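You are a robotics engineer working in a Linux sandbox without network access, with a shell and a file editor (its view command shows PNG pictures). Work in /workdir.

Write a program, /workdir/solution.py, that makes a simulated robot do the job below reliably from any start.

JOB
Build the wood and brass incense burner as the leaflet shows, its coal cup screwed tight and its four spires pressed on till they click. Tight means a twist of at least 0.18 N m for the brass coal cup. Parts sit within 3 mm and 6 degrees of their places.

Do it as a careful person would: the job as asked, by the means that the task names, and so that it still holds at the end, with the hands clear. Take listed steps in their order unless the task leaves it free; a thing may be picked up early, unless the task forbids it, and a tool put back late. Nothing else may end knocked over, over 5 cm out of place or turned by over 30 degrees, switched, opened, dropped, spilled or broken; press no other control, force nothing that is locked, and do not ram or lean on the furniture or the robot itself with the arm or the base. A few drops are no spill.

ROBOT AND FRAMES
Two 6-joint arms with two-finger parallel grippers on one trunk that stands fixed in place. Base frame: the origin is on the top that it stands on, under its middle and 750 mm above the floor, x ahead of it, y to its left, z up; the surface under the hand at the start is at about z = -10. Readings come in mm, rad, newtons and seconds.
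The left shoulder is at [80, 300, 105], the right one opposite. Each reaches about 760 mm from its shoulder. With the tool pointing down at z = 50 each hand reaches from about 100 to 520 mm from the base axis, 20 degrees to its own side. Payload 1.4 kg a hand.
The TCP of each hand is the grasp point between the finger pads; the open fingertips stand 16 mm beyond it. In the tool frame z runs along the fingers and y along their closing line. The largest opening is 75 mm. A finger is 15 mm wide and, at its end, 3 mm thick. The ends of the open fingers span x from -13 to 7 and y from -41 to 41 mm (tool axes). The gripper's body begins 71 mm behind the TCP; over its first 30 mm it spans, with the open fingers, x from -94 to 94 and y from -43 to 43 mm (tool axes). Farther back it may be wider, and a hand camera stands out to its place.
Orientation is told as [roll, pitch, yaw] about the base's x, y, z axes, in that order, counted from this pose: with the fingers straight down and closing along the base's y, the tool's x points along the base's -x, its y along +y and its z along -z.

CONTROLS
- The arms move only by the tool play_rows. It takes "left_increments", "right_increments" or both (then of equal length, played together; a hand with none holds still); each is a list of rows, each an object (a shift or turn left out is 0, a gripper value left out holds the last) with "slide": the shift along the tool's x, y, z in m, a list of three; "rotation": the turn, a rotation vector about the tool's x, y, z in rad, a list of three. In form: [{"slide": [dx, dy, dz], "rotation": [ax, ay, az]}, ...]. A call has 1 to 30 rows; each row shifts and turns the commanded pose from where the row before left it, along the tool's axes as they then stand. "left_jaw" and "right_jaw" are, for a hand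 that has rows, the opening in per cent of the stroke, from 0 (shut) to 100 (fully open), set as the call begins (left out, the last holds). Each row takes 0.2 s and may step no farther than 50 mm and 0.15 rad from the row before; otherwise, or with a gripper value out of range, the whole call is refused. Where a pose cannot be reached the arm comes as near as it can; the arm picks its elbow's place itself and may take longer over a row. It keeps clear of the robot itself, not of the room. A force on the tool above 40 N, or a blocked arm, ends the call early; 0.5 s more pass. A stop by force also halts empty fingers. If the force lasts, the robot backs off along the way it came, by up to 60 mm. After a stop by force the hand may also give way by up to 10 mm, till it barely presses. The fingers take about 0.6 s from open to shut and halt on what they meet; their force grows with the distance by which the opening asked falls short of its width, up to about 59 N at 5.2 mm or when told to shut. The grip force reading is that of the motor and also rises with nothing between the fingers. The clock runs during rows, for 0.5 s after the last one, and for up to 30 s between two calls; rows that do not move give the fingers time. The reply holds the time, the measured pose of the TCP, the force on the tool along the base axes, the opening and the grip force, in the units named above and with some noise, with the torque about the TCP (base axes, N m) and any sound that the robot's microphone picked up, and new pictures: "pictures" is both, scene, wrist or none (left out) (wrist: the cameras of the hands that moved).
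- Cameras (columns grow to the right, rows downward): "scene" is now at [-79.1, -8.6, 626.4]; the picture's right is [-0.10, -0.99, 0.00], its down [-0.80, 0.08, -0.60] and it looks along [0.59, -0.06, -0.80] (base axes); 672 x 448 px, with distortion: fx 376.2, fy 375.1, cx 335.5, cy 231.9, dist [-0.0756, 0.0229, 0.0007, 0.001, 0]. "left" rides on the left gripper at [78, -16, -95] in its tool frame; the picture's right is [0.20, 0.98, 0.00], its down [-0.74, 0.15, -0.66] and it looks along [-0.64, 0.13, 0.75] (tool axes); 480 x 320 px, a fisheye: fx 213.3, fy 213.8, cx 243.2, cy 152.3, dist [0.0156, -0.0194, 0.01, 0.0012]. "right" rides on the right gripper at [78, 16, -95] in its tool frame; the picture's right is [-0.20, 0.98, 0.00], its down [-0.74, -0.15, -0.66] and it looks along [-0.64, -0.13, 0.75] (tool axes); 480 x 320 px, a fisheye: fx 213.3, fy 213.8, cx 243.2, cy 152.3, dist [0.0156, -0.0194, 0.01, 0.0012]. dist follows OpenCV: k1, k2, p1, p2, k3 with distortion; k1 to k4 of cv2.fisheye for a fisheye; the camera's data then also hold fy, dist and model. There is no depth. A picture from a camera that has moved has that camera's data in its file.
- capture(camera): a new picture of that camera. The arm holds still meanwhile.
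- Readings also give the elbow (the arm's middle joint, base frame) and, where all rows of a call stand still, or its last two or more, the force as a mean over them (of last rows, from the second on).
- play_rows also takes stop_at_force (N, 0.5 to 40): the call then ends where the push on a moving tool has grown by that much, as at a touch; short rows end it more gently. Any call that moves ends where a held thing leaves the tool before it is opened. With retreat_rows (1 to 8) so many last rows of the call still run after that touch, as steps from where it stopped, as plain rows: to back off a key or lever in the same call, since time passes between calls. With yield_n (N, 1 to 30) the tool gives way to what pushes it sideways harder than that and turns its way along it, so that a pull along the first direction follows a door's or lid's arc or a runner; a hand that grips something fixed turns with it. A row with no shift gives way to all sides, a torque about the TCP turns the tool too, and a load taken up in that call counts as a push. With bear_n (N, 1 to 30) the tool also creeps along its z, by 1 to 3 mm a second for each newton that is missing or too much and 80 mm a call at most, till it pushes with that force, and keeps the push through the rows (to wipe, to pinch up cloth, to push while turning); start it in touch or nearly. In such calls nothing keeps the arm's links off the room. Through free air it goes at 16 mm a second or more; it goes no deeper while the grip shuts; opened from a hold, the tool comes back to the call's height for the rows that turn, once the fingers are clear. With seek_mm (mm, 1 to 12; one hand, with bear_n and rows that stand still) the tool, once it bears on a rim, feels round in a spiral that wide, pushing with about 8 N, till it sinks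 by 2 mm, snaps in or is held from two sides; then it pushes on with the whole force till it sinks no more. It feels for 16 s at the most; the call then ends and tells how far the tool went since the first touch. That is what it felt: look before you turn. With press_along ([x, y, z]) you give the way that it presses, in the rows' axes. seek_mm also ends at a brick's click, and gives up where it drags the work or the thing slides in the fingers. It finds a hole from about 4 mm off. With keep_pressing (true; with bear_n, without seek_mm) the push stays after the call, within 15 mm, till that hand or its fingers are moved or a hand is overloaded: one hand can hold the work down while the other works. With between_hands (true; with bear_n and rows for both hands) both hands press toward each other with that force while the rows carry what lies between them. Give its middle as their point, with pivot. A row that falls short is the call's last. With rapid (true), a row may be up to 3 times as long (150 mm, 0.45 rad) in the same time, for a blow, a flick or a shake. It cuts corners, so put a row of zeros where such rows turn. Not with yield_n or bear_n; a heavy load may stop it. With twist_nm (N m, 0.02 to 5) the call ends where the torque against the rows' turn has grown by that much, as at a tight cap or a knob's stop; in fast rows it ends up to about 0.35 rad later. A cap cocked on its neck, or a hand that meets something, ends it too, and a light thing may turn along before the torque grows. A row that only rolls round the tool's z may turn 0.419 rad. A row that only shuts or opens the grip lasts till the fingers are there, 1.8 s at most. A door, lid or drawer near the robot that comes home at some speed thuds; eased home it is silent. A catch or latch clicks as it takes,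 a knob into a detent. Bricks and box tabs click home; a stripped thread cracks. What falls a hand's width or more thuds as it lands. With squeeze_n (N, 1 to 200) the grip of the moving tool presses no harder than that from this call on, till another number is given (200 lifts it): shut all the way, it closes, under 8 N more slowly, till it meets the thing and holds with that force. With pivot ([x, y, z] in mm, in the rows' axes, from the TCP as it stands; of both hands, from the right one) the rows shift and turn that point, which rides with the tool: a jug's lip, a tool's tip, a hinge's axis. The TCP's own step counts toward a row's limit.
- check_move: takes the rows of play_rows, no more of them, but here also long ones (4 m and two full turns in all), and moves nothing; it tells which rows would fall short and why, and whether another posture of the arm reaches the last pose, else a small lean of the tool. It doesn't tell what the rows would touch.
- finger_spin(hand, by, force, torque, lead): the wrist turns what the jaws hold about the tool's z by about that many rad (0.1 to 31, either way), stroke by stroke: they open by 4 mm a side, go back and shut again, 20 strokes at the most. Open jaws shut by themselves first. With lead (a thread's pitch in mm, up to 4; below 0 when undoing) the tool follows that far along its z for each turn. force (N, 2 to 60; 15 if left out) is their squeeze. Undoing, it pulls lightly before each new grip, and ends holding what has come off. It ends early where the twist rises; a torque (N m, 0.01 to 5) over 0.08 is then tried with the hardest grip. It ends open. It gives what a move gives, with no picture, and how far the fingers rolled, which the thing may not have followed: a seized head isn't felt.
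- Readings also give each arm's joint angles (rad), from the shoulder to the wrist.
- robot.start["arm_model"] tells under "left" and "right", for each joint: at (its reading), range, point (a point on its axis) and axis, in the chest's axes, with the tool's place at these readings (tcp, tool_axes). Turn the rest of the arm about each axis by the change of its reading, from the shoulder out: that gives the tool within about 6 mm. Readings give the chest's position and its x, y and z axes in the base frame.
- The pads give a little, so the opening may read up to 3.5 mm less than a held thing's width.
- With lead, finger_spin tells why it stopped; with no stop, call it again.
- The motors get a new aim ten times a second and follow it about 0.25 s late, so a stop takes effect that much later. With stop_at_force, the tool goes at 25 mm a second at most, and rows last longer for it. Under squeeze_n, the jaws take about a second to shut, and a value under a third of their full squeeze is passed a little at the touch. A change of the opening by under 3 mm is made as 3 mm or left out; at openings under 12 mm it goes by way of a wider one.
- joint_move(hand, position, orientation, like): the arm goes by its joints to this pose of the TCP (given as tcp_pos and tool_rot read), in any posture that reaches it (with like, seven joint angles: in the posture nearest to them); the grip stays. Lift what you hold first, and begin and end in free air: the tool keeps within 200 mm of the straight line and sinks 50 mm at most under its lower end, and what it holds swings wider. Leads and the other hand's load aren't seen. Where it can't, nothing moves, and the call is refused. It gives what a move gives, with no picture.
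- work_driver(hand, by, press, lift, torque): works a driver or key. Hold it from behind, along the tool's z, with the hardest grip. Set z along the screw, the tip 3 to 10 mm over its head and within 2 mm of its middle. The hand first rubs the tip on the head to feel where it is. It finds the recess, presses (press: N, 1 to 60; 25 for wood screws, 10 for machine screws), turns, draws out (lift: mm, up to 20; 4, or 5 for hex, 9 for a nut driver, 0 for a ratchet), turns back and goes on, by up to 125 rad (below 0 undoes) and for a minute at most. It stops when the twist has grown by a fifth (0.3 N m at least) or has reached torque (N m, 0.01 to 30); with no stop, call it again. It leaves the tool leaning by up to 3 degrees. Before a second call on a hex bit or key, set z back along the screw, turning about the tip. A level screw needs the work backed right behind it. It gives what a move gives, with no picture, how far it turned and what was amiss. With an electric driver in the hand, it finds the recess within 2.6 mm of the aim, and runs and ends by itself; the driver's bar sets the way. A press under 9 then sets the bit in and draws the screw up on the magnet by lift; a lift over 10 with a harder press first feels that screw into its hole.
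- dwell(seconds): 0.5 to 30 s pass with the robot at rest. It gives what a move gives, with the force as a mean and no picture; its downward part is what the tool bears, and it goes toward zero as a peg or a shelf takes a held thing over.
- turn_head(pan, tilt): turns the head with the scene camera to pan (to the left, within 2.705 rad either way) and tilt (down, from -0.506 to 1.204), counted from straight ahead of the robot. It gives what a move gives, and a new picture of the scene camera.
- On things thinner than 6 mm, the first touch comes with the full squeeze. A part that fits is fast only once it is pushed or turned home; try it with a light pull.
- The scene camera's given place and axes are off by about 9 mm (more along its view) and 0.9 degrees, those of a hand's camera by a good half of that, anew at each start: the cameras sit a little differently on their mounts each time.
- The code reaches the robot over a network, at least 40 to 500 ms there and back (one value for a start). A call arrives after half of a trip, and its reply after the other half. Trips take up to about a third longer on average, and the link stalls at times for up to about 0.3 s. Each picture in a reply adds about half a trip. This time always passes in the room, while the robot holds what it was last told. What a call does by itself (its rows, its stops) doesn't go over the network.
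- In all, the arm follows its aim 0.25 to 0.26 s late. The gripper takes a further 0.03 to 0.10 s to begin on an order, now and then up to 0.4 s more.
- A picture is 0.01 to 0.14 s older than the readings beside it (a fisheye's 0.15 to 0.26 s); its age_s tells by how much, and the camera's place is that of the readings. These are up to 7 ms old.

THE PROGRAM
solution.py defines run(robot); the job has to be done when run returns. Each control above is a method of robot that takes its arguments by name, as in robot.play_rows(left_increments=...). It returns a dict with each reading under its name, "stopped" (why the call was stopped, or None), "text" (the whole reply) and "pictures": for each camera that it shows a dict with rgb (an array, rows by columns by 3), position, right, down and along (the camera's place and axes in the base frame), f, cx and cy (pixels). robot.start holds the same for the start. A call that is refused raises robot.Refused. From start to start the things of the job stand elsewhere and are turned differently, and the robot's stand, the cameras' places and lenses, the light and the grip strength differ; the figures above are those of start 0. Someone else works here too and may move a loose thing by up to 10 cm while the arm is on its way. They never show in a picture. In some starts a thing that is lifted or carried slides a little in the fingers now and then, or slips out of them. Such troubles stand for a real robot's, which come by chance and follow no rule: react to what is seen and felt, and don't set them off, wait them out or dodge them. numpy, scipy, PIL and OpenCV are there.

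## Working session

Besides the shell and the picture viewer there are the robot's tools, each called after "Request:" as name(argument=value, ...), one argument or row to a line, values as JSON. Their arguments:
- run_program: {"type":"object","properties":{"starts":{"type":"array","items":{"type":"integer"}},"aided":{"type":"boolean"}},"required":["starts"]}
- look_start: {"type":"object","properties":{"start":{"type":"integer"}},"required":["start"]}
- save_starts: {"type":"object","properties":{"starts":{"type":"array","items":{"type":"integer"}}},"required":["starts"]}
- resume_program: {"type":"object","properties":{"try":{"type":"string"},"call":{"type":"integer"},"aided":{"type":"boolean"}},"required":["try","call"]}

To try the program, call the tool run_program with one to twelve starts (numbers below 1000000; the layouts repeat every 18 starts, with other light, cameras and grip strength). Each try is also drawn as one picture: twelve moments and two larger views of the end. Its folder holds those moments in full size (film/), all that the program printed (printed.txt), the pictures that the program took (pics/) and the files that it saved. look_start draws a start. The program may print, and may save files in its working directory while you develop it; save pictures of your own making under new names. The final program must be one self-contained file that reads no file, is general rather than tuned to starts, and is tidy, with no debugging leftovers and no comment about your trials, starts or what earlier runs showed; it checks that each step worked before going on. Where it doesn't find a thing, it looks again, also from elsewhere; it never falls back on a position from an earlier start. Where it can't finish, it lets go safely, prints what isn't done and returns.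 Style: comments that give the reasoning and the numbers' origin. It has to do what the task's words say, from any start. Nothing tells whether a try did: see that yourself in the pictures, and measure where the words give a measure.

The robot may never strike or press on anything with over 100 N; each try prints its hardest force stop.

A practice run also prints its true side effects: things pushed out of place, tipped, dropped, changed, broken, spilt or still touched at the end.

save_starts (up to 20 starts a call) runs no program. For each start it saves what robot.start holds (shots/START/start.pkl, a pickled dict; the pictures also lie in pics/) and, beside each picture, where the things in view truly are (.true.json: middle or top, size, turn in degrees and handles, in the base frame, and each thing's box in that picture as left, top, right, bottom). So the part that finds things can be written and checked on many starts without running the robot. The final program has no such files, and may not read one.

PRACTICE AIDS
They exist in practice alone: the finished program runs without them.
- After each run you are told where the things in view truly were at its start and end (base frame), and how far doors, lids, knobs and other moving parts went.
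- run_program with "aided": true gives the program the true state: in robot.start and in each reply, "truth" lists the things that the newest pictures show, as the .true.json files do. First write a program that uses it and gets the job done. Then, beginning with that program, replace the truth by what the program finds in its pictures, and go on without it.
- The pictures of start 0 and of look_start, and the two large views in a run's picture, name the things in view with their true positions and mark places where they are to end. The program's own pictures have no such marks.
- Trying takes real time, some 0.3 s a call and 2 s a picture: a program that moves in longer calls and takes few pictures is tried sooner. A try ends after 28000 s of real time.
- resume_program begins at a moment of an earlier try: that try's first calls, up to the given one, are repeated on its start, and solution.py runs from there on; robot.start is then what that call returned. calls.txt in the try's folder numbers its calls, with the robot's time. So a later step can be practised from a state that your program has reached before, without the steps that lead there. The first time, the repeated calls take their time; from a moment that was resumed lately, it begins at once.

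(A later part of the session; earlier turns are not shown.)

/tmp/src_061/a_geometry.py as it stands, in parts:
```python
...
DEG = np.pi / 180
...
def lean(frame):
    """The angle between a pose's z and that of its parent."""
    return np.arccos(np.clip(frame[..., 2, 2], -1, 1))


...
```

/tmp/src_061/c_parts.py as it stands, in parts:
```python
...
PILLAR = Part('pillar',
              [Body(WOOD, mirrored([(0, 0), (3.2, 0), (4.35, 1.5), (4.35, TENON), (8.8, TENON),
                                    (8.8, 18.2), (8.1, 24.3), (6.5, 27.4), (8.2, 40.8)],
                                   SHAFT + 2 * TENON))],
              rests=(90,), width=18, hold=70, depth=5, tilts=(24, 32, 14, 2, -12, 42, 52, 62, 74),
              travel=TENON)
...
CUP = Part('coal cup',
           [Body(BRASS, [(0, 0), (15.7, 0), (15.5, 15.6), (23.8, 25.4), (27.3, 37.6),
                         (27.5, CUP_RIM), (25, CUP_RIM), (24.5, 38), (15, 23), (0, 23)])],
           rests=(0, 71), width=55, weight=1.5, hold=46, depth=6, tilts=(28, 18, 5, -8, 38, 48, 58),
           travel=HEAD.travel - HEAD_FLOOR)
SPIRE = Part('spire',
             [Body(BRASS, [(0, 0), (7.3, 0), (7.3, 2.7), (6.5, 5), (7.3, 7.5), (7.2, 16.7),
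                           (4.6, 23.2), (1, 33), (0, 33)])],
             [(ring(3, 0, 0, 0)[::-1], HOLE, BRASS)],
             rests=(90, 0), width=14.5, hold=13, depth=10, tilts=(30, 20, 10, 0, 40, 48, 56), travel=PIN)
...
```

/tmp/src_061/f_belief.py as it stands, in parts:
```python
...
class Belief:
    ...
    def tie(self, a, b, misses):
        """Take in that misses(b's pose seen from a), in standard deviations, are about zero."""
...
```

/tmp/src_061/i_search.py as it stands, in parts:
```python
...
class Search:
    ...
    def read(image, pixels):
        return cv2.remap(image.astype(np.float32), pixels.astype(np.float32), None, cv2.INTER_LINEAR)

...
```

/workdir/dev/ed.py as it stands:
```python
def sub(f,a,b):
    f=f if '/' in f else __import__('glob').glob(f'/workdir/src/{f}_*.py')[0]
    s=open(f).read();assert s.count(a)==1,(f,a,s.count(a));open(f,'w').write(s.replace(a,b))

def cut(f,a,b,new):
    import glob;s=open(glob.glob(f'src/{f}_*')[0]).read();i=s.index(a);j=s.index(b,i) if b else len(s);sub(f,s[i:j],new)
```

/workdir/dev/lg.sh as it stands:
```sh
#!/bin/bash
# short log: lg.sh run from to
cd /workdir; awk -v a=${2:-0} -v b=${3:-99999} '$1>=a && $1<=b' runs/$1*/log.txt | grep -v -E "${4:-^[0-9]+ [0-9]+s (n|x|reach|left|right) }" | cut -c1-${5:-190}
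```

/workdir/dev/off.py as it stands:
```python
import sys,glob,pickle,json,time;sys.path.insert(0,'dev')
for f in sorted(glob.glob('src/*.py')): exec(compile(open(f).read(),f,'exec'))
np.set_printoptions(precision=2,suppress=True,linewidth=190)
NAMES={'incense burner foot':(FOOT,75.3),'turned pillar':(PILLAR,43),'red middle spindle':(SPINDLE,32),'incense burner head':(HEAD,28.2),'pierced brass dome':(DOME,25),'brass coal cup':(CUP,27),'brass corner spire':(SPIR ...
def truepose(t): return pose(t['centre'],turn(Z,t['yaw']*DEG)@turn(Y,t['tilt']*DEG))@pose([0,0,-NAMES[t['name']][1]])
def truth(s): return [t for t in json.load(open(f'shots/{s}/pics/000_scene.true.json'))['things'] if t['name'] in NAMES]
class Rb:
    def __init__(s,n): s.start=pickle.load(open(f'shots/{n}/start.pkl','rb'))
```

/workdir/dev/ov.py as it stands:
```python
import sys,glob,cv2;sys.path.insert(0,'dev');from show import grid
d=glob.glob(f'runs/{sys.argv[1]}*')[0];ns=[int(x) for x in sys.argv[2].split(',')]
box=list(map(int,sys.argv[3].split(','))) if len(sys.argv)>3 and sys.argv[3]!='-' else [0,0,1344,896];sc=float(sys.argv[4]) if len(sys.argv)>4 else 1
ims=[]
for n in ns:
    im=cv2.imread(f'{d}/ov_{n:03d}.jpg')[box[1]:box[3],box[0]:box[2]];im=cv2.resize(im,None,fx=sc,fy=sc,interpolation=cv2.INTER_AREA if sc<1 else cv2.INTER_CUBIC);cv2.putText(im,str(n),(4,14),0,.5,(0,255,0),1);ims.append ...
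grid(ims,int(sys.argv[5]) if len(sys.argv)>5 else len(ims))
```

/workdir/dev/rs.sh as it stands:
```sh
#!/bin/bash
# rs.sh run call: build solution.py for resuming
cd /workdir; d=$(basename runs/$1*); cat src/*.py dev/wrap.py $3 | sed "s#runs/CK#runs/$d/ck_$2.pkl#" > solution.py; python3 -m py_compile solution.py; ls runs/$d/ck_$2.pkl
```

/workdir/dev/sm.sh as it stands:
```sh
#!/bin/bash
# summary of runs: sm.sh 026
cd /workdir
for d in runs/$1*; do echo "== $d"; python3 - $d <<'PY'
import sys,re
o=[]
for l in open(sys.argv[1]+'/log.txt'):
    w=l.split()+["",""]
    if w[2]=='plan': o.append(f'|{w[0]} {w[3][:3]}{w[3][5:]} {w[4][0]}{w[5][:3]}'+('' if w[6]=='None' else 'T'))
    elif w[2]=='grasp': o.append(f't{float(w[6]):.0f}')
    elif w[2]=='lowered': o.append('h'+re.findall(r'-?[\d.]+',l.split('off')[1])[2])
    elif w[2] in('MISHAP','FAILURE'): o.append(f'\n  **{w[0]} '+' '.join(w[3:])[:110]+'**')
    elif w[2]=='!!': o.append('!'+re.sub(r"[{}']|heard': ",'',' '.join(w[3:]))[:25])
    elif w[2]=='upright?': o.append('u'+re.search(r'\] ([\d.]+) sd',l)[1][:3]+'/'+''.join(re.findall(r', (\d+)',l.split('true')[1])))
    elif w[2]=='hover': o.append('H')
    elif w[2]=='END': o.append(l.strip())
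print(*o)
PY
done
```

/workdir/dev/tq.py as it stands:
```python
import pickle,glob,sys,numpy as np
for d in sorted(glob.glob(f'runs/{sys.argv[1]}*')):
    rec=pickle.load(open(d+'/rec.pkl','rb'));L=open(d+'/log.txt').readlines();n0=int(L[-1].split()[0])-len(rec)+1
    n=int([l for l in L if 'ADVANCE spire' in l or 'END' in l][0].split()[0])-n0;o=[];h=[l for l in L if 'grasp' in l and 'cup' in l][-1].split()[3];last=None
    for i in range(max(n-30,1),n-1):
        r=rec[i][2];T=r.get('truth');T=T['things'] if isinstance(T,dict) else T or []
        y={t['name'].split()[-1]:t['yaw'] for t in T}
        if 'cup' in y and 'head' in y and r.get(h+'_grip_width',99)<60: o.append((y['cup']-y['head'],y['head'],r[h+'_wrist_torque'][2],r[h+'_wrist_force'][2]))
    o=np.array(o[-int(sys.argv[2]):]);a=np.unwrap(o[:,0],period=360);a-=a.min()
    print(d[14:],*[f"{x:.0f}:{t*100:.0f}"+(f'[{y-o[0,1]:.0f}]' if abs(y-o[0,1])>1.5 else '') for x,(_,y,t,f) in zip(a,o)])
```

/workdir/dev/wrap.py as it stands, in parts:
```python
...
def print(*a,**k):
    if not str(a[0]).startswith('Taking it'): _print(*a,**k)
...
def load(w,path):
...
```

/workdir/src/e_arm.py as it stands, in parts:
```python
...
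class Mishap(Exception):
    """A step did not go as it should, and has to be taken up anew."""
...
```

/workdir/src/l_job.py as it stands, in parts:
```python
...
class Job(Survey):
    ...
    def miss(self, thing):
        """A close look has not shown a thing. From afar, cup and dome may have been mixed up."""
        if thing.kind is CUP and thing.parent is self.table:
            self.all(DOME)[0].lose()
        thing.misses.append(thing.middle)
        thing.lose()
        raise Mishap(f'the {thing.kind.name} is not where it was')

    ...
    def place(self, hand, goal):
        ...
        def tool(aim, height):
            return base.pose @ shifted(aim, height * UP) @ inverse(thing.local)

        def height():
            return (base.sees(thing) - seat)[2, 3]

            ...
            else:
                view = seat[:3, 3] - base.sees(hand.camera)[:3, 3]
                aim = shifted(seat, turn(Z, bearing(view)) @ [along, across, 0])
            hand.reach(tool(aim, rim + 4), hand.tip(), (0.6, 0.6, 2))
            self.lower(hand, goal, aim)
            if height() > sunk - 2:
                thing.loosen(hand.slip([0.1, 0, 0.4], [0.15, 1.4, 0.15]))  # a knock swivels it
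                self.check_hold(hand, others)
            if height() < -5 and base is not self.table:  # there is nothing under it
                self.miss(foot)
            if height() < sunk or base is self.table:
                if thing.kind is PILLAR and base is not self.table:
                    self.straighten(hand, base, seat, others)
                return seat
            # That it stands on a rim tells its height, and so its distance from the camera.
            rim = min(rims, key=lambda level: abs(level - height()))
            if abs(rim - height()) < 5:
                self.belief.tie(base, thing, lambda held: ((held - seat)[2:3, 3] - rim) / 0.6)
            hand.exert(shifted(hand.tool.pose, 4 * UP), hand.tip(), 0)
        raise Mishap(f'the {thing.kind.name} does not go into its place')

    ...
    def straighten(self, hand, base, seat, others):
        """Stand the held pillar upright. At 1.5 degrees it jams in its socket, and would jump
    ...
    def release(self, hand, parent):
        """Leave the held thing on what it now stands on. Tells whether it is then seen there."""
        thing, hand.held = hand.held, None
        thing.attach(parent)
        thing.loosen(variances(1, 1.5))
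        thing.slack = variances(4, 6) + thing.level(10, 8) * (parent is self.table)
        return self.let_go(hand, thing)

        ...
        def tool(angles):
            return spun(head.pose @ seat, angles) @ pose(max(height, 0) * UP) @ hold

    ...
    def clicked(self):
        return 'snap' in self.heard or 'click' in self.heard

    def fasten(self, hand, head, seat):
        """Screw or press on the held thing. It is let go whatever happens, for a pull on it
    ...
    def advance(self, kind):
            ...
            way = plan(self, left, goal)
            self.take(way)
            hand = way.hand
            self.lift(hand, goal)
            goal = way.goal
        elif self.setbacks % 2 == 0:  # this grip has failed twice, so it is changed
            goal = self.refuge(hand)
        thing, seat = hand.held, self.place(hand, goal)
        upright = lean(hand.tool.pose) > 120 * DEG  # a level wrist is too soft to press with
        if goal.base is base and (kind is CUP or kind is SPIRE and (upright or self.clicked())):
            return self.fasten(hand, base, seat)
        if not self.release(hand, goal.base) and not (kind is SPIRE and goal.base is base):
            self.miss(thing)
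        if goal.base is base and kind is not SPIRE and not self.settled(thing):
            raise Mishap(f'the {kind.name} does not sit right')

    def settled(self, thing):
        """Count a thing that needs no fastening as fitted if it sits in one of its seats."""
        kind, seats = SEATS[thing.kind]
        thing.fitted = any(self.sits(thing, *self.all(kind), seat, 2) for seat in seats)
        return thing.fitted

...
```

View /workdir/v/a.png

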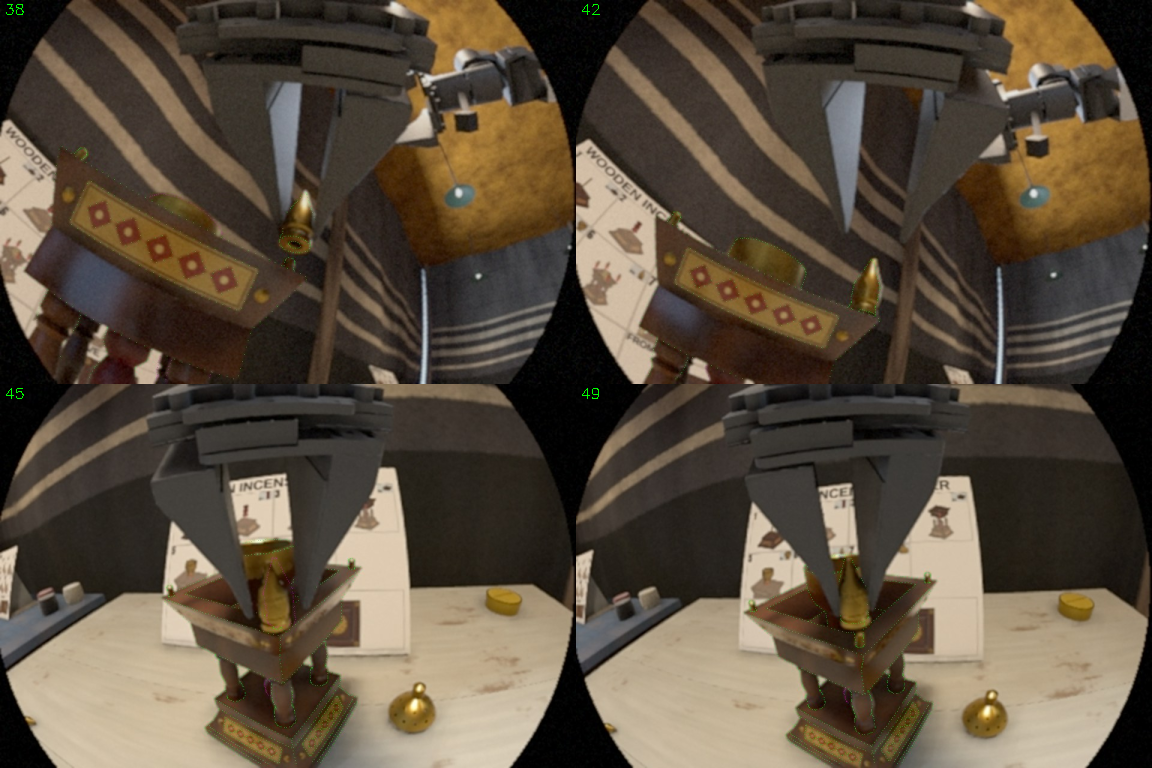

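```bash
cd /workdir && cat src/d_vision.py; cat dev/fitlib.py; grep "pic3[5-9] \|pic4[01] " runs/063*/log.txt | grep -o "pic[0-9]* .:\|spire0[^ ]*" | tr '\n' ' '; python3 dev/ov.py 063 36,38,39,40 440,280,580,480 2 4
```

```text
# --------------------------------------------------------------------------------------
# Vision: the edges that the shapes should show are matched with those in a picture.
# --------------------------------------------------------------------------------------

class View:
    """A picture with its lens, in colours relative to the lit table."""

    def __init__(self, picture):
        self.focal = np.array([picture['f'], picture.get('fy', picture['f'])])
        self.centre = np.array([picture['cx'], picture['cy']])
        self.fisheye = picture.get('model') == 'fisheye'
        self.dist = np.array(picture.get('dist', np.zeros(5)), float)
        axes = np.array([picture['right'], picture['down'], picture['along']]).T
        self.given = pose(picture['position'], rot(rotvec(axes)))
        rgb = picture['rgb'].astype(np.float32)
        self.size = np.array(rgb.shape[1::-1])
        # The pale table is the largest bright area below the horizon, so it serves as white.
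        grid = np.mgrid[:self.size[0]:6, :self.size[1]:6].reshape(2, -1).T
        fall = self.rays(grid) @ self.given[2, :3]
        low = rgb[tuple(grid[fall <= max(-0.2, np.percentile(fall, 20))].T[::-1])]
        self.white = np.median(low[low.sum(1) >= 0.7 * np.percentile(low.sum(1), 95)], 0)
        self.colour = cv2.GaussianBlur(rgb / np.maximum(self.white, 1), (0, 0), 0.7)
        self.confirmed = set()  # the frames that it has shown to be where they are believed

    def pixels(self, points):
        """Where points, given in the camera's axes, appear."""
        x, y, z = np.moveaxis(points, -1, 0)
        k = self.dist
        if self.fisheye:
            r = np.maximum(np.hypot(x, y), 1e-9)
            a = np.arctan2(r, z)
            scale = a * np.polyval([*k[3::-1], 1], a * a) / r
            return np.stack([x * scale, y * scale], -1) * self.focal + self.centre
        z = np.maximum(z, 0.5 * np.hypot(x, y))  # the polynomial fails far outside the picture
        x, y = x / z, y / z
        r2 = x * x + y * y
        scale = np.polyval([k[4], k[1], k[0], 1], r2)
        return np.stack([x * scale + 2 * k[2] * x * y + k[3] * (r2 + 2 * x * x),
                         y * scale + 2 * k[3] * x * y + k[2] * (r2 + 2 * y * y)],
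                        -1) * self.focal + self.centre

    def rays(self, pixels):
        """Unit directions, in the camera's axes, of an array of pixels."""
        flat = (np.asarray(pixels, float) - self.centre) / self.focal
        if not self.fisheye and len(flat):
            flat = cv2.undistortPoints(flat.reshape(-1, 1, 2), np.eye(3), self.dist)[:, 0]
            return unit(np.c_[flat, np.ones(len(flat))])
        a = bent = np.maximum(norm(flat), 1e-9)
        for _ in range(4):
            a = bent / np.polyval([*self.dist[3::-1], 1], np.minimum(a * a, 2.5))
        return np.c_[flat * (np.sin(a) / bent)[:, None], np.cos(a)]

    def shows(self, pixels, border=3):
        inside = ((pixels > border) & (pixels < self.size - 1 - border)).all(-1)
        if self.fisheye:  # its picture is a disc as wide as the frame
            inside &= norm(pixels - self.centre) < self.size[0] / 2 - 8 - border
        return inside

    def sample(self, pixels):
        where = np.moveaxis(pixels, -1, 0)[::-1]
        return np.stack([ndimage.map_coordinates(self.colour[..., c], where, order=1, mode='nearest')
                         for c in range(3)], -1)


def trace(scene, rays):
    """Depth, material and number of the first thing on each ray.

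    A scene is a list of (shape, pose in the camera's frame)."""
    depth = np.full(len(rays), np.inf)
    material, owner = np.full(len(rays), TABLE), np.full(len(rays), -1)
    for number, (shape, frame) in enumerate(scene):
        eye, local = inverse(frame)[:3, 3], rays @ frame[:3, :3]
        for body in shape.bodies:
            reach = body.trace(eye, local)
            first = reach < depth
            depth[first], material[first], owner[first] = reach[first], body.material, number
    return depth, material, owner


class Outline:
    """The visible edges of the first thing of a scene, with the colour step expected at each."""

    def __init__(self, view, scene):
        self.view = view
        shape, frame = scene[0]
        eye = inverse(frame)[:3, 3]
        # A mark is of no use if it looks thin, or is seen so flatly that the varnish outshines it.
        self.points, self.along, middles = np.split(shape.marks[:, :9], 3, axis=1)
        pixel, across = self.project(frame)
        broad = ((view.pixels(apply(frame, middles)) - pixel) * across).sum(1) > 1.8
        normals = unit(np.cross(self.along, middles - self.points))
        marks = shape.marks[broad & ((normals * unit(eye - middles)).sum(1) > 0.3)]
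        found = [(marks[:, :3], marks[:, 3:6])] + [body.edges(eye) for body in shape.bodies]
        self.points, self.along = map(np.vstack, zip(*found))
        pixel, across = self.project(frame)
        # Blur makes edge points less than two pixels apart say the same.
        cells = np.c_[pixel // 2, np.round(across), norm(apply(frame, self.points)) // 8]
        chosen = np.unique(cells, axis=0, return_index=True)[1]
        chosen = chosen[view.shows(pixel[chosen])]
        # Rays just beside an edge tell whether it is hidden and what lies on its two sides.
        # Those further out tell whether another edge is so near that blur would merge them.
        beside = pixel[chosen] + np.array([-0.3, 0.3, -2.0, 2.0])[:, None, None] * across[chosen]
        depth, material, owner = (a.reshape(4, len(chosen)) for a
                                  in trace(scene, view.rays(beside.reshape(-1, 2))))
        keep = ((depth[:2].max(0) > norm(apply(frame, self.points[chosen])) - 1)
                & (owner[:2] == 0).any(0) & (material[:2] == material[2:]).all(0))
        marked = chosen < len(marks)
        material[:2, marked] = marks[chosen[marked], 9:].T
        self.points, self.along = self.points[chosen[keep]], self.along[chosen[keep]]
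        sides, own = material[:2, keep], owner[:2, keep] == 0
        self.outward = 1.0 * own[0] - own[1]
        # Other edges show only by their shading, which also decides if wood is the darker side.
        # Brass beside wood mirrors it.
        self.wooden = (sides == WOOD).any(0)
        self.plain = (sides[0] != sides[1]) & ~(self.wooden & np.isin(sides, (FINGER, RED, BRASS)).any(0))
        if shape.bodies[0].material == BRASS:  # broad, steep flanks fade into what they mirror
            flare = (self.points[:, :2] * self.along[:, :2]).sum(1) * self.along[:, 2]
            self.plain &= (flare < -0.1) | (self.along[:, 2] == 0) | (norm(self.points[:, :2]) < 12)
        # Behind an edge with nothing known there lies the pale table or the dark room.
        self.open = 1.0 * (sides[1] == TABLE) - (sides[0] == TABLE)
        steps = np.diff(COLOURS[[sides, np.where(sides == TABLE, ROOM, sides)]], axis=1)[:, 0]
        # Brass mirrors light and dark, so only its hue counts.
        self.steps = unit(steps - steps.mean(2, keepdims=True) * (sides == BRASS).any(0)[:, None])

    def project(self, frame):
        pixel = self.view.pixels(apply(frame, self.points))
        along = unit(self.view.pixels(apply(frame, self.points + 0.05 * self.along)) - pixel)
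        return pixel, along[:, ::-1] * [1, -1]

    def flow(self, frame):
        """How the edge points' pixels change with a small motion of the thing: n x 2 x 6."""
        pixels = [self.view.pixels(apply(nudged(frame, step), self.points))
                  for step in 1e-4 * np.eye(7, 6)]
        return np.stack(pixels[:6] - pixels[6], -1) / 1e-4

    def slide(self, frame, spread):
        """The shift in the picture that fits best, given its covariance."""
        pixel, across = self.project(frame)
        reach = int(min(3.5 * np.sqrt(spread.diagonal().max()), 60)) + 1
        smooth = np.pad(cv2.GaussianBlur(self.view.colour, (0, 0), 1.2),
                        [(reach + 4, reach + 4)] * 2 + [(0, 0)], 'edge')
        dx, dy = (cv2.Sobel(smooth, -1, *d) / 8 for d in ((1, 0), (0, 1)))
        dark = smooth[..., 1] < DARK
        chosen = np.flatnonzero(self.plain)
        shifts = np.mgrid[-reach:reach + 1, -reach:reach + 1].T
        score = np.zeros(shifts.shape[:2])
        for i in chosen[::1 + len(chosen) // 120]:
            here, behind = (np.s_[v:v + 2 * reach + 1, u:u + 2 * reach + 1] for u, v in
                            np.round([pixel[i], pixel[i] + 3 * self.open[i] * across[i]]).astype(int) + 4)
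            step = np.where(dark[behind][..., None], self.steps[1][i], self.steps[0][i])
            gx, gy = (dx[here] * step).sum(2), (dy[here] * step).sum(2)
            size = np.maximum(gx * across[i, 0] + gy * across[i, 1]
                              - abs(gx * across[i, 1] - gy * across[i, 0]), 0)
            score += size / (size + 0.04)
        score *= 1 - ((shifts @ inverse(spread)) * shifts).sum(2) / 50
        return shifts.reshape(-1, 2)[score.argmax()]

    def match(self, frame, reach):
        """Find each edge in the picture within reach pixels of where the pose puts it."""
        pixel, self.across = self.project(frame)
        offsets = np.arange(-reach - 3, reach + 3.1, 0.5)
        colours = self.view.sample(pixel[:, None] + offsets[:, None] * self.across[:, None])
        slope = (colours[:, 7:-3] - colours[:, 3:-7]) / 2
        dark = np.where(self.open[:, None] > 0, colours[:, 10:, 1], colours[:, :-10, 1]) < DARK
        step = np.where(dark[..., None], self.steps[1][:, None], self.steps[0][:, None])
        plain = self.plain[:, None] & ~(dark & (self.wooden & (self.open != 0))[:, None])
        size = np.where(plain, (slope * step).sum(2), norm(slope))
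        size = np.maximum(size - 0.008, 0)  # grain gives slopes of about this much a pixel
        before, here, after = size[:, :-2], size[:, 1:-1], size[:, 2:]
        offsets = offsets[6:-6]
        peaks = here / (here + 0.05) * ((here >= before) & (here > after))
        best = (np.arange(len(pixel)), (peaks * np.exp(-0.5 * (offsets / reach) ** 2)).argmax(1))
        bend = np.minimum(before[best] - 2 * here[best] + after[best], -1e-6)
        offset = offsets[best[1]] + np.clip(0.25 * (before[best] - after[best]) / bend, -0.3, 0.3)
        self.found = pixel + offset[:, None] * self.across
        self.strength, self.trust = peaks[best], np.where(plain[:, 1:-1][best], 1, 0.5)

    def misses(self, frame):
        """How far the matched edges lie from where a pose puts them, in pixels."""
        return ((self.view.pixels(apply(frame, self.points)) - self.found) * self.across).sum(1)

    def quality(self, frame):
        """The share of the edges, above all the plain ones, that lie where they belong."""
        self.match(frame, 2)
        met = (abs(self.misses(frame)) < 1) & (self.strength > 0.25 * self.trust)
        return float(np.average(met, weights=self.trust ** 2))


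class Fit:
    """The pose in which the first thing of a scene has its edges on those of the picture.

    The spread is the covariance of its pose, as a small motion: first before, then after.
    Count is how many of the scene's first things move as one."""

    def __init__(self, view, scene, spread, count=1):
        start = scene[0][1]
        self.start, self.prior = start, spread
        self.frame, self.spread, self.quality = start, spread, 0.0
        self.outline = Outline(view, scene)
        if not self.visible():
            return
        flow = self.outline.flow(start)
        doubt = float(np.einsum('npi,ij,npj->n', flow, spread, flow).mean()) ** 0.5  # in pixels
        if doubt > 1.5 and self.outline.plain.mean() > 0.25:
            mean = flow.mean(0)
            wander = mean @ spread @ mean.T + np.eye(2)
            shift = self.outline.slide(start, wander)
            self.frame = nudged(start, spread @ mean.T @ inverse(wander) @ shift)
        for reach in (9, 6) * (doubt > 12) + (6, 4) * (doubt > 4) + (3, 2, 2):
            moved = [(shape, self.frame @ inverse(start) @ frame) for shape, frame in scene[:count]]
            self.outline = Outline(view, moved + scene[count:])
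            if not self.visible():
                return
            self.outline.match(self.frame, reach)
            self.settle(reach / 4)
        self.quality = self.outline.quality(self.frame)

    def visible(self):
        return np.where(self.outline.plain, 1, 0.25).sum() >= 12

    def shift(self):
        return motion(self.start, self.frame)

    def surprise(self):
        """The square of how many standard deviations the fit lies from where it began."""
        return self.shift() @ inverse(self.prior) @ self.shift()

    def evidence(self, spread):
        """The log likelihood of the edges found, but for a constant, had this been the spread."""
        pull = inverse(self.spread) @ self.shift()
        known = inverse(self.spread) - inverse(self.prior) + inverse(spread)
        return (pull @ inverse(known) @ pull - np.linalg.slogdet(known @ spread)[1]) / 2

    def settle(self, tolerance):
        """Least squares that let stray edges go. A seventh unknown is how much blur and
        glare swell the whole outline (0.2 px); an edge point counts as good to 0.45 px."""
        outline = self.outline
        slopes = np.c_[np.einsum('np,npi->ni', outline.across, outline.flow(self.frame)),
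                       outline.outward]
        weights = outline.trust * (outline.strength / 0.45) ** 2
        prior, swell = np.eye(7) / 0.2 ** 2, 0.0
        prior[:6, :6] = inverse(self.prior)
        for _ in range(4):
            misses = outline.misses(self.frame) + swell * outline.outward
            weighted = slopes.T * weights / (1 + (misses / tolerance) ** 2) ** 2
            after = inverse(weighted @ slopes + prior)
            step = -after @ (weighted @ misses + prior @ np.r_[self.shift(), swell])
            self.frame, swell = nudged(self.frame, step[:6]), swell + step[6]
        self.spread = after[:6, :6]


exec(open('dev/off.py').read())
KINDS=[k for k,_ in NAMES.values()]
class Run:
    def __init__(s,run):
        s.d=glob.glob(f'runs/{run}*')[0];s.rec=pickle.load(open(s.d+'/rec.pkl','rb'));s.fits=pickle.load(open(s.d+'/fits.pkl','rb'))
        s.pics=[None]+[p for n,k,r in s.rec[1:] for p in r.get('pictures',{}).values()];s.v={}
    def view(s,n):
        if n not in s.v: s.v={n:View(s.pics[n])}
        return s.v[n]
    def inputs(s,f):
        k=KINDS[f['kind']]
        scene=[(k.shape,f['start'])]+[(KINDS[a].shape if isinstance(a,int) else fingers(a) if isinstance(a,float) else Shape([Balls(*a)]),b) for a,b in f['scene']]
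        m=k.body.middle;noise=variances(0.15,0.25);noise[:3,:3]+=np.outer(*[0.003*(inverse(f['start'])[:3,3]-m)]*2)
        return s.view(f['pic']),scene,f['spread']+restated(noise,pose(m))
U=np.r_[1,1,1,DEG,DEG,DEG]
def draw(view,scene,frame,box=None,S=3,label=''):
    im=cv2.resize((255*np.clip(view.colour[...,::-1],0,1)**.6).astype(np.uint8),None,fx=S,fy=S,interpolation=cv2.INTER_CUBIC)
    o=Outline(view,[(scene[0][0],frame)]+scene[1:]);p=o.project(frame)[0]
    q=o.quality(frame) if len(p) else 0
    if len(p):
      met=(abs(o.misses(frame))<1)&(o.strength>.25*o.trust)
      for (x,y),m,t in zip(p*S+(S-1)/2,met,o.trust): cv2.circle(im,(int(round(x)),int(round(y))),1 if t>.7 else 0,(0,255,0) if m else (255,0,255),-1)
    if box is None: box=np.r_[np.maximum(p.min(0)-12,0),p.max(0)+12].astype(int) if len(p) else [0,0,50,50]
    im=im[box[1]*S:box[3]*S,box[0]*S:box[2]*S]
    im=np.ascontiguousarray(im[::-1,::-1] if view.fisheye else im);cv2.putText(im,f'{label} {q:.2f}',(2,12),0,.45,(255,255,0));return im
def sheet(ims,W=1500,name='v/a.png'):
    rows=[[]]
    for im in ims:
        if sum(i.shape[1]+2 for i in rows[-1])+im.shape[1]>W and rows[-1]: rows.append([])
        rows[-1].append(im[:,:W])
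    out=np.zeros((sum(max(i.shape[0] for i in r)+2 for r in rows),min(W,max(sum(i.shape[1]+2 for i in r) for r in rows)),3),np.uint8);y=0
    for r in rows:
        x=0
        for i in r: out[y:y+i.shape[0],x:x+i.shape[1]]=i;x+=i.shape[1]+2
        y+=max(i.shape[0] for i in r)+2
    cv2.imwrite(name,out)
from scipy.spatial import cKDTree
def dims(make,p0,data,free,rounds=3,sig=1.5):
    """data: list of [view,F,others]"""
    p=dict(p0)
    for rd in range(rounds):
        sh=make(p);H=np.eye(len(free))/sig**2;g=np.array([(p[k]-p0[k])/sig**2 for k in free])
        alts=[make({**p,k:p[k]+0.02}) for k in free];ss=[]
        for d in data:
            view=d[0];f=Fit(view,[(sh,d[1])]+d[2],variances(1.,1.));F=d[1]=f.frame;o=f.outline
            if f.quality==0: continue
            e=o.misses(F);w=o.trust*o.strength**2/(1+(e/0.9)**2)**2;ss.append(f.quality)
            J=np.einsum('np,npi->ni',o.across,o.flow(F));K=[]
            for a in alts:
                E=[b.edges(inverse(F)[:3,3]) for b in a.bodies]
                P=np.vstack([a.marks[:,:3]]+[x[0] for x in E]);A=np.vstack([a.marks[:,3:6]]+[x[1] for x in E])
                dd,j=cKDTree(np.c_[P,A*5]).query(np.c_[o.points,o.along*5])
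                Q=P[j]+A[j]*((o.points-P[j])*A[j]).sum(1)[:,None]
                k=((view.pixels(apply(F,Q))-o.found)*o.across).sum(1)-e
                K.append(np.where(norm(Q-o.points)<0.1,k/0.02,0))
            K=np.array(K).T
            A=J.T@(J*w[:,None])+np.diag(1/np.array([10,10,10,.05,.05,.05])**2);Bm=J.T@(K*w[:,None])
            H+=K.T@(K*w[:,None])-Bm.T@np.linalg.solve(A,Bm);g+=K.T@(w*e)-Bm.T@np.linalg.solve(A,J.T@(w*e))
        x=-np.linalg.solve(H,g)
        for k,v in zip(free,x):p[k]+=v
    sd=np.sqrt(np.diag(np.linalg.inv(H)))*0.5
    print(' '.join(f'{k}={p[k]:.2f}±{s:.2f}' for k,s in zip(free,sd)),np.round(ss,2))
    return p
pic35 l: spire0+86(0.2,-0.2) pic36 l: spire0+64(0.0,-0.2) pic37 s: pic38 l: spire0+59(0.0,-0.1) pic39 l: spire0-26 pic40 l: spire0-31 pic41 l: spire0-28 
```

View /workdir/v/a.png

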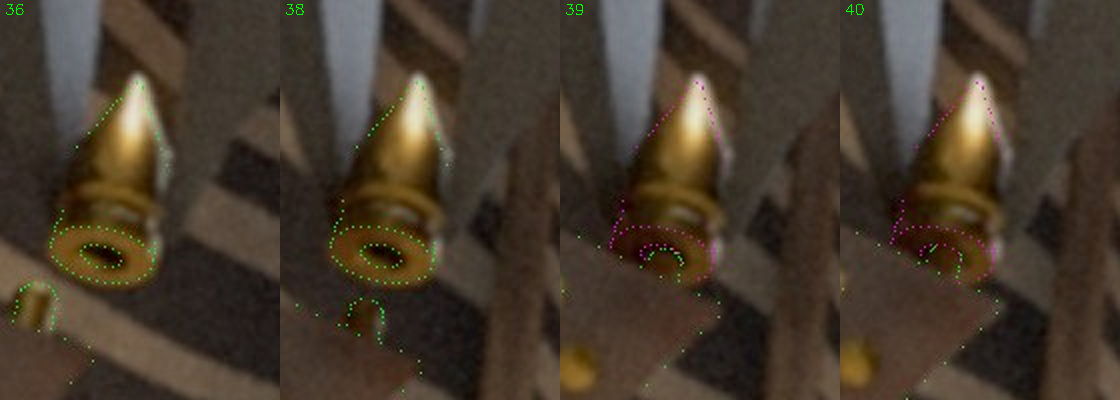

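```bash
cd /workdir && python3 - <<'E'
exec(open('dev/ed.py').read())
cut('l',"            if height() < -5 and base is not self.table:","            # That it stands on a rim","""            if base is self.table:
                return seat
            if height() < -5:  # there is nothing under it
                self.miss(foot)
            if height() < sunk:  # that it went in tells its place better than the pictures do
                self.belief.tie(base, thing, lambda held: (held - seat)[:2, 3] / 0.8)
                if thing.kind is PILLAR:
                    self.straighten(hand, base, seat, others)
                return seat
""")
cut('l',"        upright = lean(hand.tool.pose) > 120 * DEG","    def settled","""        if goal.base is base and kind in (CUP, SPIRE):
            # A level wrist or a straight arm is too soft to press with, so it is taken anew.
            if self.clicked() or lean(hand.tool.pose) > 120 * DEG and hand.linkage.angles[2] > 0.7:
                self.fasten(hand, base, seat)
            else:
                self.release(hand, base)
        elif not self.release(hand, goal.base):
            self.miss(thing)
        elif goal.base is base and not self.settled(thing):
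            raise Mishap(f'the {kind.name} does not sit right')

""")
E
dev/rs.sh 059_start98 233
```

```text
runs/059_start98/ck_233.pkl
```

Request:
resume_program(
  try="059_start98",
  call=233,
  aided=true,
)

```text
start 98: the program ran to its end; ended at 1588 s after 742 calls; force stops 0; side effects: mab spire1 is still touched; picture: runs/064_start98/film.png
truly, at the start (base frame, mm): incense burner foot middle [432.0, -159.0, 73.0], turned -6.0 degrees; turned pillar middle [237.0, -7.0, 50.0], turned -90.0 degrees; turned pillar middle [237.0, -59.0, 50.0], turned -90.0 degrees; turned pillar middle [185.0, -7.0, 50.0], turned -90.0 degrees; turned pillar middle [185.0, -59.0, 50.0], turned -90.0 degrees; red middle spindle middle [277.0, -251.0, 30.0], turned -93.0 degrees; incense burner head middle [306.0, -515.0, 26.0], turned -102.0 degrees; pierced brass dome middle [432.0, -298.0, 23.0], turned 141.0 degrees; brass coal cup middle [184.0, -357.0, 25.0], turned 91.0 degrees; brass corner spire middle [310.0, 211.0, 6.0], turned -80.0 degrees; brass corner spire middle [308.0, -33.0, 6.0], turned -35.0 degrees; brass corner spire middle [251.0, 101.0, 6.0], turned -78.0 degrees; brass corner spire middle [299.0, 273.0, 6.0], turned 18.0 degrees; leaflet middle [653.0, -120.0, 131.0], turned -94.0 degrees; pillar holder middle [211.0, -33.0, 8.0], turned -90.0 degrees; tin of brass polish middle [672.0, -587.0, 12.0], turned -81.0 degrees
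truly, at the end (base frame, mm): incense burner foot middle [358.0, -171.0, 59.0], turned 58.0 degrees; turned pillar middle [339.0, -146.0, 89.0], turned 149.0 degrees; turned pillar middle [338.0, -146.0, 29.0], turned 148.0 degrees; turned pillar middle [390.0, -178.0, 89.0], turned 148.0 degrees; turned pillar middle [389.0, -178.0, 29.0], turned 147.0 degrees; red middle spindle middle [363.0, -162.0, 59.0], turned 147.0 degrees; incense burner head middle [396.0, -111.0, 59.0], turned 33.0 degrees; pierced brass dome middle [431.0, -299.0, 23.0], turned 141.0 degrees; brass coal cup middle [407.0, -94.0, 58.0], turned -32.0 degrees; brass corner spire middle [460.0, -108.0, 111.0], turned -33.0 degrees; brass corner spire middle [337.0, -300.0, 460.0], turned 116.0 degrees; brass corner spire middle [370.0, -53.0, 6.0], turned -38.0 degrees; brass corner spire middle [459.0, -109.0, 6.0], turned -33.0 degrees
FAILURE the foot cannot be found
```

```bash
cd /workdir && python3 dev/tq.py 064 16; tail -2 runs/064*/screw.txt; wc -l runs/064*/screw.txt; grep -o "^[0-9]* .*foot([^)]*)" runs/064*/log.txt | cut -c1-60 | tr '\n' ';'; dev/sm.sh 064;  grep "sits cup" runs/064*/log.txt
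```

```text
98 18:0 17:-4 13:-5 9:-2 8:0 8:0 8:-2 8:4 8:1 8:-2 8:3 9:0 8:43[-9] 6:51[-10] 1:74[-10] 0:1[-10]
13:130,135 13:180,99 14:220,160 16:150,74 16:260,108 18:110,98 18:190,72 18:180,205 15:290,216 0:10,-136
19:300,250 20:420,420 10:430,482 26:510,785 26:740,807 0:10,-17
23 runs/064_start98/screw.txt
396 605s TRUE foot(429,-160,73 y-8 t0);449 700s TRUE foot(426,-161,73 y-10 t0);484 767s TRUE foot(426,-165,74 y-9 t0);501 800s TRUE foot(421,-164,73 y-11 t0);510 815s TRUE foot(424,-163,74 y-12 t0);517 829s TRUE foot(418,-162,73 y-16 t0);538 865s TRUE foot(413,-159,73 y-24 t0);827 1291s TRUE foot(416,-161,75 y-24 t2);830 1297s TRUE foot(419,-163,77 y-24 t3);831 1299s TRUE foot(417,-163,74 y-22 t1);835 1305s TRUE foot(350,-258,252 y-63 t16);837 1311s TRUE foot(350,-262,250 y-74 t20);840 1317s TRUE foot(347,-271,246 y-104 t31);841 1318s TRUE foot(348,-275,245 y-107 t31);842 1319s TRUE foot(349,-279,244 y-111 t32);844 1321s TRUE foot(348,-285,243 y-117 t33);846 1324s TRUE foot(347,-291,242 y-123 t34);848 1328s TRUE foot(346,-297,241 y-128 t34);858 1346s TRUE foot(214,-550,240 y170 t36);862 1355s TRUE foot(269,-111,243 y-94 t36);866 1360s TRUE foot(341,-300,243 y-134 t36);889 1416s TRUE foot(338,-299,243 y-133 t37);922 1464s TRUE foot(211,-547,241 y169 t38);926 1473s TRUE foot(266,-114,244 y-94 t38);930 1479s TRUE foot(336,-299,244 y-134 t38);967 1577s TRUE foot(354,-156,59 y79 t91);973 1586s TRUE foot(358,-171,59 y58 t91);== runs/064_start98
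|233 cup l4.1 t58 h3.5 !stopped: stopped in row 1 
  **520 the left arm stopped: stopped in row 10 (left hand): the arm was blocked; the commanded pose is now the measur** t48 |544 spi0 l1.1 t90 h7.6 h7.5 h2.5 t30 !snap   |664 spi2 l1.1 t90 h1. t30 !snap   |730 spi1 l1.4 t90 h1.6 t40 !snap   |792 spi3 r2.3 
  **796 the spire needs another grip  ** |797 spi3 r5.3 t103 !snap   h-6.3 
  **830 the foot is not where it was  ** H H H H H H H H H H H 
  **895 no hand can look there  ** H 
  **895 no hand can look there  ** H 
  **895 no hand can look there  ** H H H H H H H H H H H H 
  **961 no hand can look there  ** H 
  **961 no hand can look there  ** H 
  **961 no hand can look there  ** H 
  **964 the foot cannot be found  ** !pop   
  **972 the right hand met something on its way  ** 975 1588s END cpu 66.66
525 842s sits cup True [0.1 0. 0.6] 0.34
```

```bash
cd /workdir && dev/lg.sh 064 792 836 'reach|TRUE p' 150; python3 - <<'E'
import pickle
rec=pickle.load(open('runs/064_start98/rec.pkl','rb'));n0=233
for i in (275,276,277,278,279,280,281,282,283,284,285,286): print(i,rec[i-n0][2].get('left_joint angles'),rec[i-n0][2].get('left_grip_width'))
for i in (820,825,830): print(i,rec[i-n0][2].get('right_joint angles'))
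E
```

```text
792 1225s   pic73 r: cup+67(0.8,-0.5) head+94(0.1,0.0) spire1+97(0.1,0.1) spire0+100(0.3,-0.2)
792 1225s ADVANCE spire
792 1225s plan spire3 right 2.32 None 0.08
796 1237s   pic74 r: holde+91(1.2,-1.4) spire3+100(6.8,-0.0)
796 1237s MISHAP the spire needs another grip
796 1237s DISENGAGE
797 1240s ADVANCE spire
797 1240s plan spire3 right 5.31 None 0.08
801 1250s   pic75 r: foot+82(2.9,2.2) holde+74(2.3,-2.4) spire3+91(0.3,0.2) pilla2-37
803 1252s   pic76 r: foot+78(0.1,0.9) holde+69(0.2,-0.4) spire3+92(0.1,0.1)
805 1254s   pic77 r: foot+83(0.4,0.5) spire3+85(0.1,-0.1) holde+68(0.4,-0.4)
806 1257s grasp right spire3 tilt 103.01 push [ 0.4 -0.1 -1.8] tz 19 -10 F [-0.2 -0.5 -0.7] w 14.0
808 1259s   pic78 r: spire3+83(0.1,-0.1)
808 1259s place right spire3 
809 1268s TRUE spir(472,-149,324 y-138 t41)
810 1273s TRUE spir(439,-230,205 y-145 t0)
812 1273s   pic79 r: head+94(2.6,-1.3) spire3+57(0.1,-0.1) spire2-5
813 1273s   pic80 s: foot+88(0.2,0.1) head+88(0.2,0.1) cup+64(0.0,-0.0) spire1+66(0.1,0.0) spire3+92(0.0,0.0)
815 1276s   pic81 r: head+95(0.8,-0.7) spire3+52(0.0,-0.1) spire2-1
816 1277s lower off [-0.5 0.4 12.5] [0. 0.3 0.2] push [-0.6 0.5 0.5] tz -173 0 F [-1.2 -0.8 -0.6] w 14.0 sd [0.6 0.6 0.8 0.6 0.8 2. ]
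817 1278s n off [ 0.2 0.3 10.5] [-0.3 -0.5 -0.2] push [-0.2 0.1 0. ] tz -40 10 F [-0.4 0.5 -0.5] w 14.0
818 1279s n off [ 0.6 -0.4 8.2] [-0.1 -0.2 -0.2] push [-0.7 -0.3 -0.1] tz 12 40 F [-0.8 0.4 -0.6] w 14.0
819 1280s n off [0.1 0.1 6.4] [-0.1 -0.1 0.2] push [-0.8 -0.2 -0.2] tz -58 0 F [ 0.3 -1. -0.3] w 14.0
820 1282s n off [-0.4 0.4 4.3] [0. 0. 0.1] push [-0.4 0. -0.2] tz -76 20 F [-0.1 -0.5 -0.4] w 14.0
821 1283s n off [0.4 1.3 1.5] [-0.1 0. 0.3] push [-0.9 -0.4 -0.1] tz -113 90 F [-1.7 1.1 0.9] w 14.0
822 1284s n off [0.4 0.5 1.5] [-0. -0.1 0.1] push [-1.2 -0.2 -0. ] tz -200 30 F [ 1.2 -0.5 -4.5] w 14.0
823 1285s n off [0.6 0.2 1.4] [ 0.1 -0.1 -0. ] push [-1.2 -0.4 -0.3] tz -199 30 F [ 2. -0.5 -9.5] w 14.0
824 1287s TRUE spir(344,-185,181 y147 t0) spir(390,-91,181 y124 t0)
824 1287s n off [ 2.1 -2.4 1.3] [ 0.1 -0.1 -0.3] push [-3. -0.6 -0.6] tz -321 30 F [ 3.6 0.8 -11.2] w 14.0
825 1288s TRUE spir(485,-136,180 y110 t0)
825 1288s n off [ 2.6 -2.6 1.2] [ 0. -0.1 -0.3] push [-3.3 -1.1 -0.9] tz -296 0 F [ 3.7 -0.2 -10. ] w 14.0
826 1290s n off [ 2.4 -3.3 0.8] [ 0.1 -0.1 -0.6] push [-3. -1.2 -1.4] tz -208 -10 F [ 4.9 -0.5 -16.7] w 14.0
827 1291s TRUE foot(416,-161,75 y-24 t2) pill(431,-201,85 y-170 t2) pill(377,-176,87 y-100 t2) pill(456,-147,85 y-160 t2) pill(402,-122,87 y-83 t2) sp
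827 1291s n off [ 4.7 -6.8 -0.1] [ 0.4 0. -0.8] push [-6.3 -1.7 -1.4] tz -309 -80 F [ 3.2 -1.2 -18.2] w 14.0
828 1293s n off [ 6. -8.7 -2.9] [ 0.5 0.3 -0.9] push [-7.8 -2.3 -1.6] tz -341 -30 F [ 2.9 -1.5 -21.1] w 14.0
829 1295s !! {'heard': 'snap'}
829 1295s TRUE cup(421,-164,167 y49 t2) spir(352,-190,185 y148 t2)
829 1295s n off [ 6.6 -9.2 -4. ] [ 1.3 0.5 -1. ] push [-8.1 -2.8 -2.2] tz -270 -20 F [ 3.2 -1.6 -22. ] w 14.0
830 1297s TRUE foot(419,-163,77 y-24 t3) pill(434,-203,86 y-170 t3) pill(379,-178,89 y-100 t3) pill(459,-148,85 y-159 t3) pill(404,-123,89 y-83 t3) sp
830 1297s n off [ 7.3 -10.5 -6.3] [ 2.1 0.7 -1. ] push [-8.5 -3. -3.2] tz -258 90 F [ 4.6 -1.8 -30. ] w 14.0
830 1297s lowered None off [ 7.3 -10.5 -6.3] [ 2.1 0.7 -1. ] push [-8.5 -3. -3.2] tz -258 90 F [ 4.6 -1.8 -30. ] w 14.0
830 1297s MISHAP the foot is not where it was
830 1297s DISENGAGE
831 1299s TRUE foot(417,-163,74 y-22 t1) pill(378,-180,85 y-98 t1) pill(401,-124,85 y-81 t1) spin(417,-164,85 y-69 t1) head(418,-164,145 y-23 t1) cup(
832 1299s   pic82 r: spire3-3
833 1299s   pic83 r: spire3-3
834 1299s   pic84 s: holde+82(0.1,0.1) dome+100(0.0,-0.0)
834 1299s hover [ 414.7 -155.9 60. ]
835 1305s TRUE foot(350,-258,252 y-63 t16) pill(339,-295,273 y150 t16) pill(312,-242,265 y-140 t16) pill(392,-271,258 y160 t16) pill(365,-217,250 y-12
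275 [0.728, 0.855, 0.0, 0.588, 0.911, 0.892, -0.532] 52.9
276 [0.728, 0.838, 0.0, 0.613, 0.88, 0.881, -0.524] 52.9
277 [0.728, 0.84, 0.0, 0.611, 0.881, 0.88, -0.524] 74.9
278 [0.997, 0.682, 0.0, 0.895, 0.668, 2.096, 0.401] 74.9
279 None None
280 [1.0, 0.712, 0.0, 0.84, 0.703, 2.103, 0.407] 74.9
281 [1.0, 0.707, 0.0, 0.859, 0.684, 2.107, 0.407] 54.4
282 [0.934, 0.592, 0.0, 1.084, 0.497, 1.805, 0.166] 54.4
283 [0.859, 0.571, 0.0, 1.126, 0.459, 1.48, -0.044] 54.4
284 [0.785, 0.639, 0.0, 1.007, 0.559, 1.155, -0.267] 54.4
285 [0.735, 0.853, 0.0, 0.595, 0.897, 0.904, -0.52] 54.4
286 [0.731, 0.838, 0.0, 0.621, 0.864, 0.887, -0.518] 54.0
820 [-0.106, 0.065, 0.0, 2.751, -1.484, 0.911, 0.11]
825 [-0.103, 0.093, 0.0, 2.744, -1.503, 0.923, 0.108]
830 [-0.112, 0.134, 0.0, 2.716, -1.496, 0.929, 0.129]
```

```bash
cd /workdir && tail -2 runs/063*/log.txt | cut -c1-200; python3 - <<'E'
import pickle,glob,numpy as np
s=pickle.load(open('runs/064_start98/start.pkl','rb'))
print([j['range'] for j in s['arm_model']['right']['joints']] if 'joints' in s['arm_model']['right'] else s['arm_model']['right'].keys())
import re
# z force reading against the estimate while lowering
A=[]
for f in glob.glob('runs/05[3-9]*/log.txt'):
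    for l in open(f):
        m=re.search(r' n off .*push \[([^\]]*)\].* F \[([^\]]*)\] w ([\d.]+)',l)
        if m: A.append([float(m[1].split()[2]),float(m[2].split()[2]),float(m[3])])
A=np.array(A);d=A[:,0]-A[:,1];print(len(A),np.percentile(d,[0,.1,1,50,99,99.9,100]).round(1))
k=A[:,0]>-3;print(np.percentile(-A[k,1],[50,99,99.9,100]), (-A[k,1]>7).sum())
k=A[:,0]>-1;print(np.percentile(-A[k,1],[50,99,99.9,100]))
E
```

```text
962 1416s left [[ 0.7 0.6 -0.9 -1. -1. -0.5] [ 0. -0.5 -0.2 -1.1 -0.3 0. ] [-0. 0. 0. 0. -0. 0. ]] [-8.9 -0.9 -1.6] [ 2.1 0. -0.5]
962 1416s right [[-0.3 -0.4 0.6 -3.9 0.4 -4.4] [ 0. -0.5 0.4 -1. -0.6 0. ] [-0. -0. -0. -0. -0. -0. ]] [-14.6 -3.2 0. ] [ 0.8 0.3 -1.5]
dict_keys(['at', 'range', 'point', 'axis', 'slides', 'tcp', 'tool_axes'])
3479 [-5.5 -4.7 -3.9 -0.2  3.   4.1  4.4]
[0.6    4.2    5.0757 5.4   ] 0
[0.3    3.3    4.1235 4.8   ]
```

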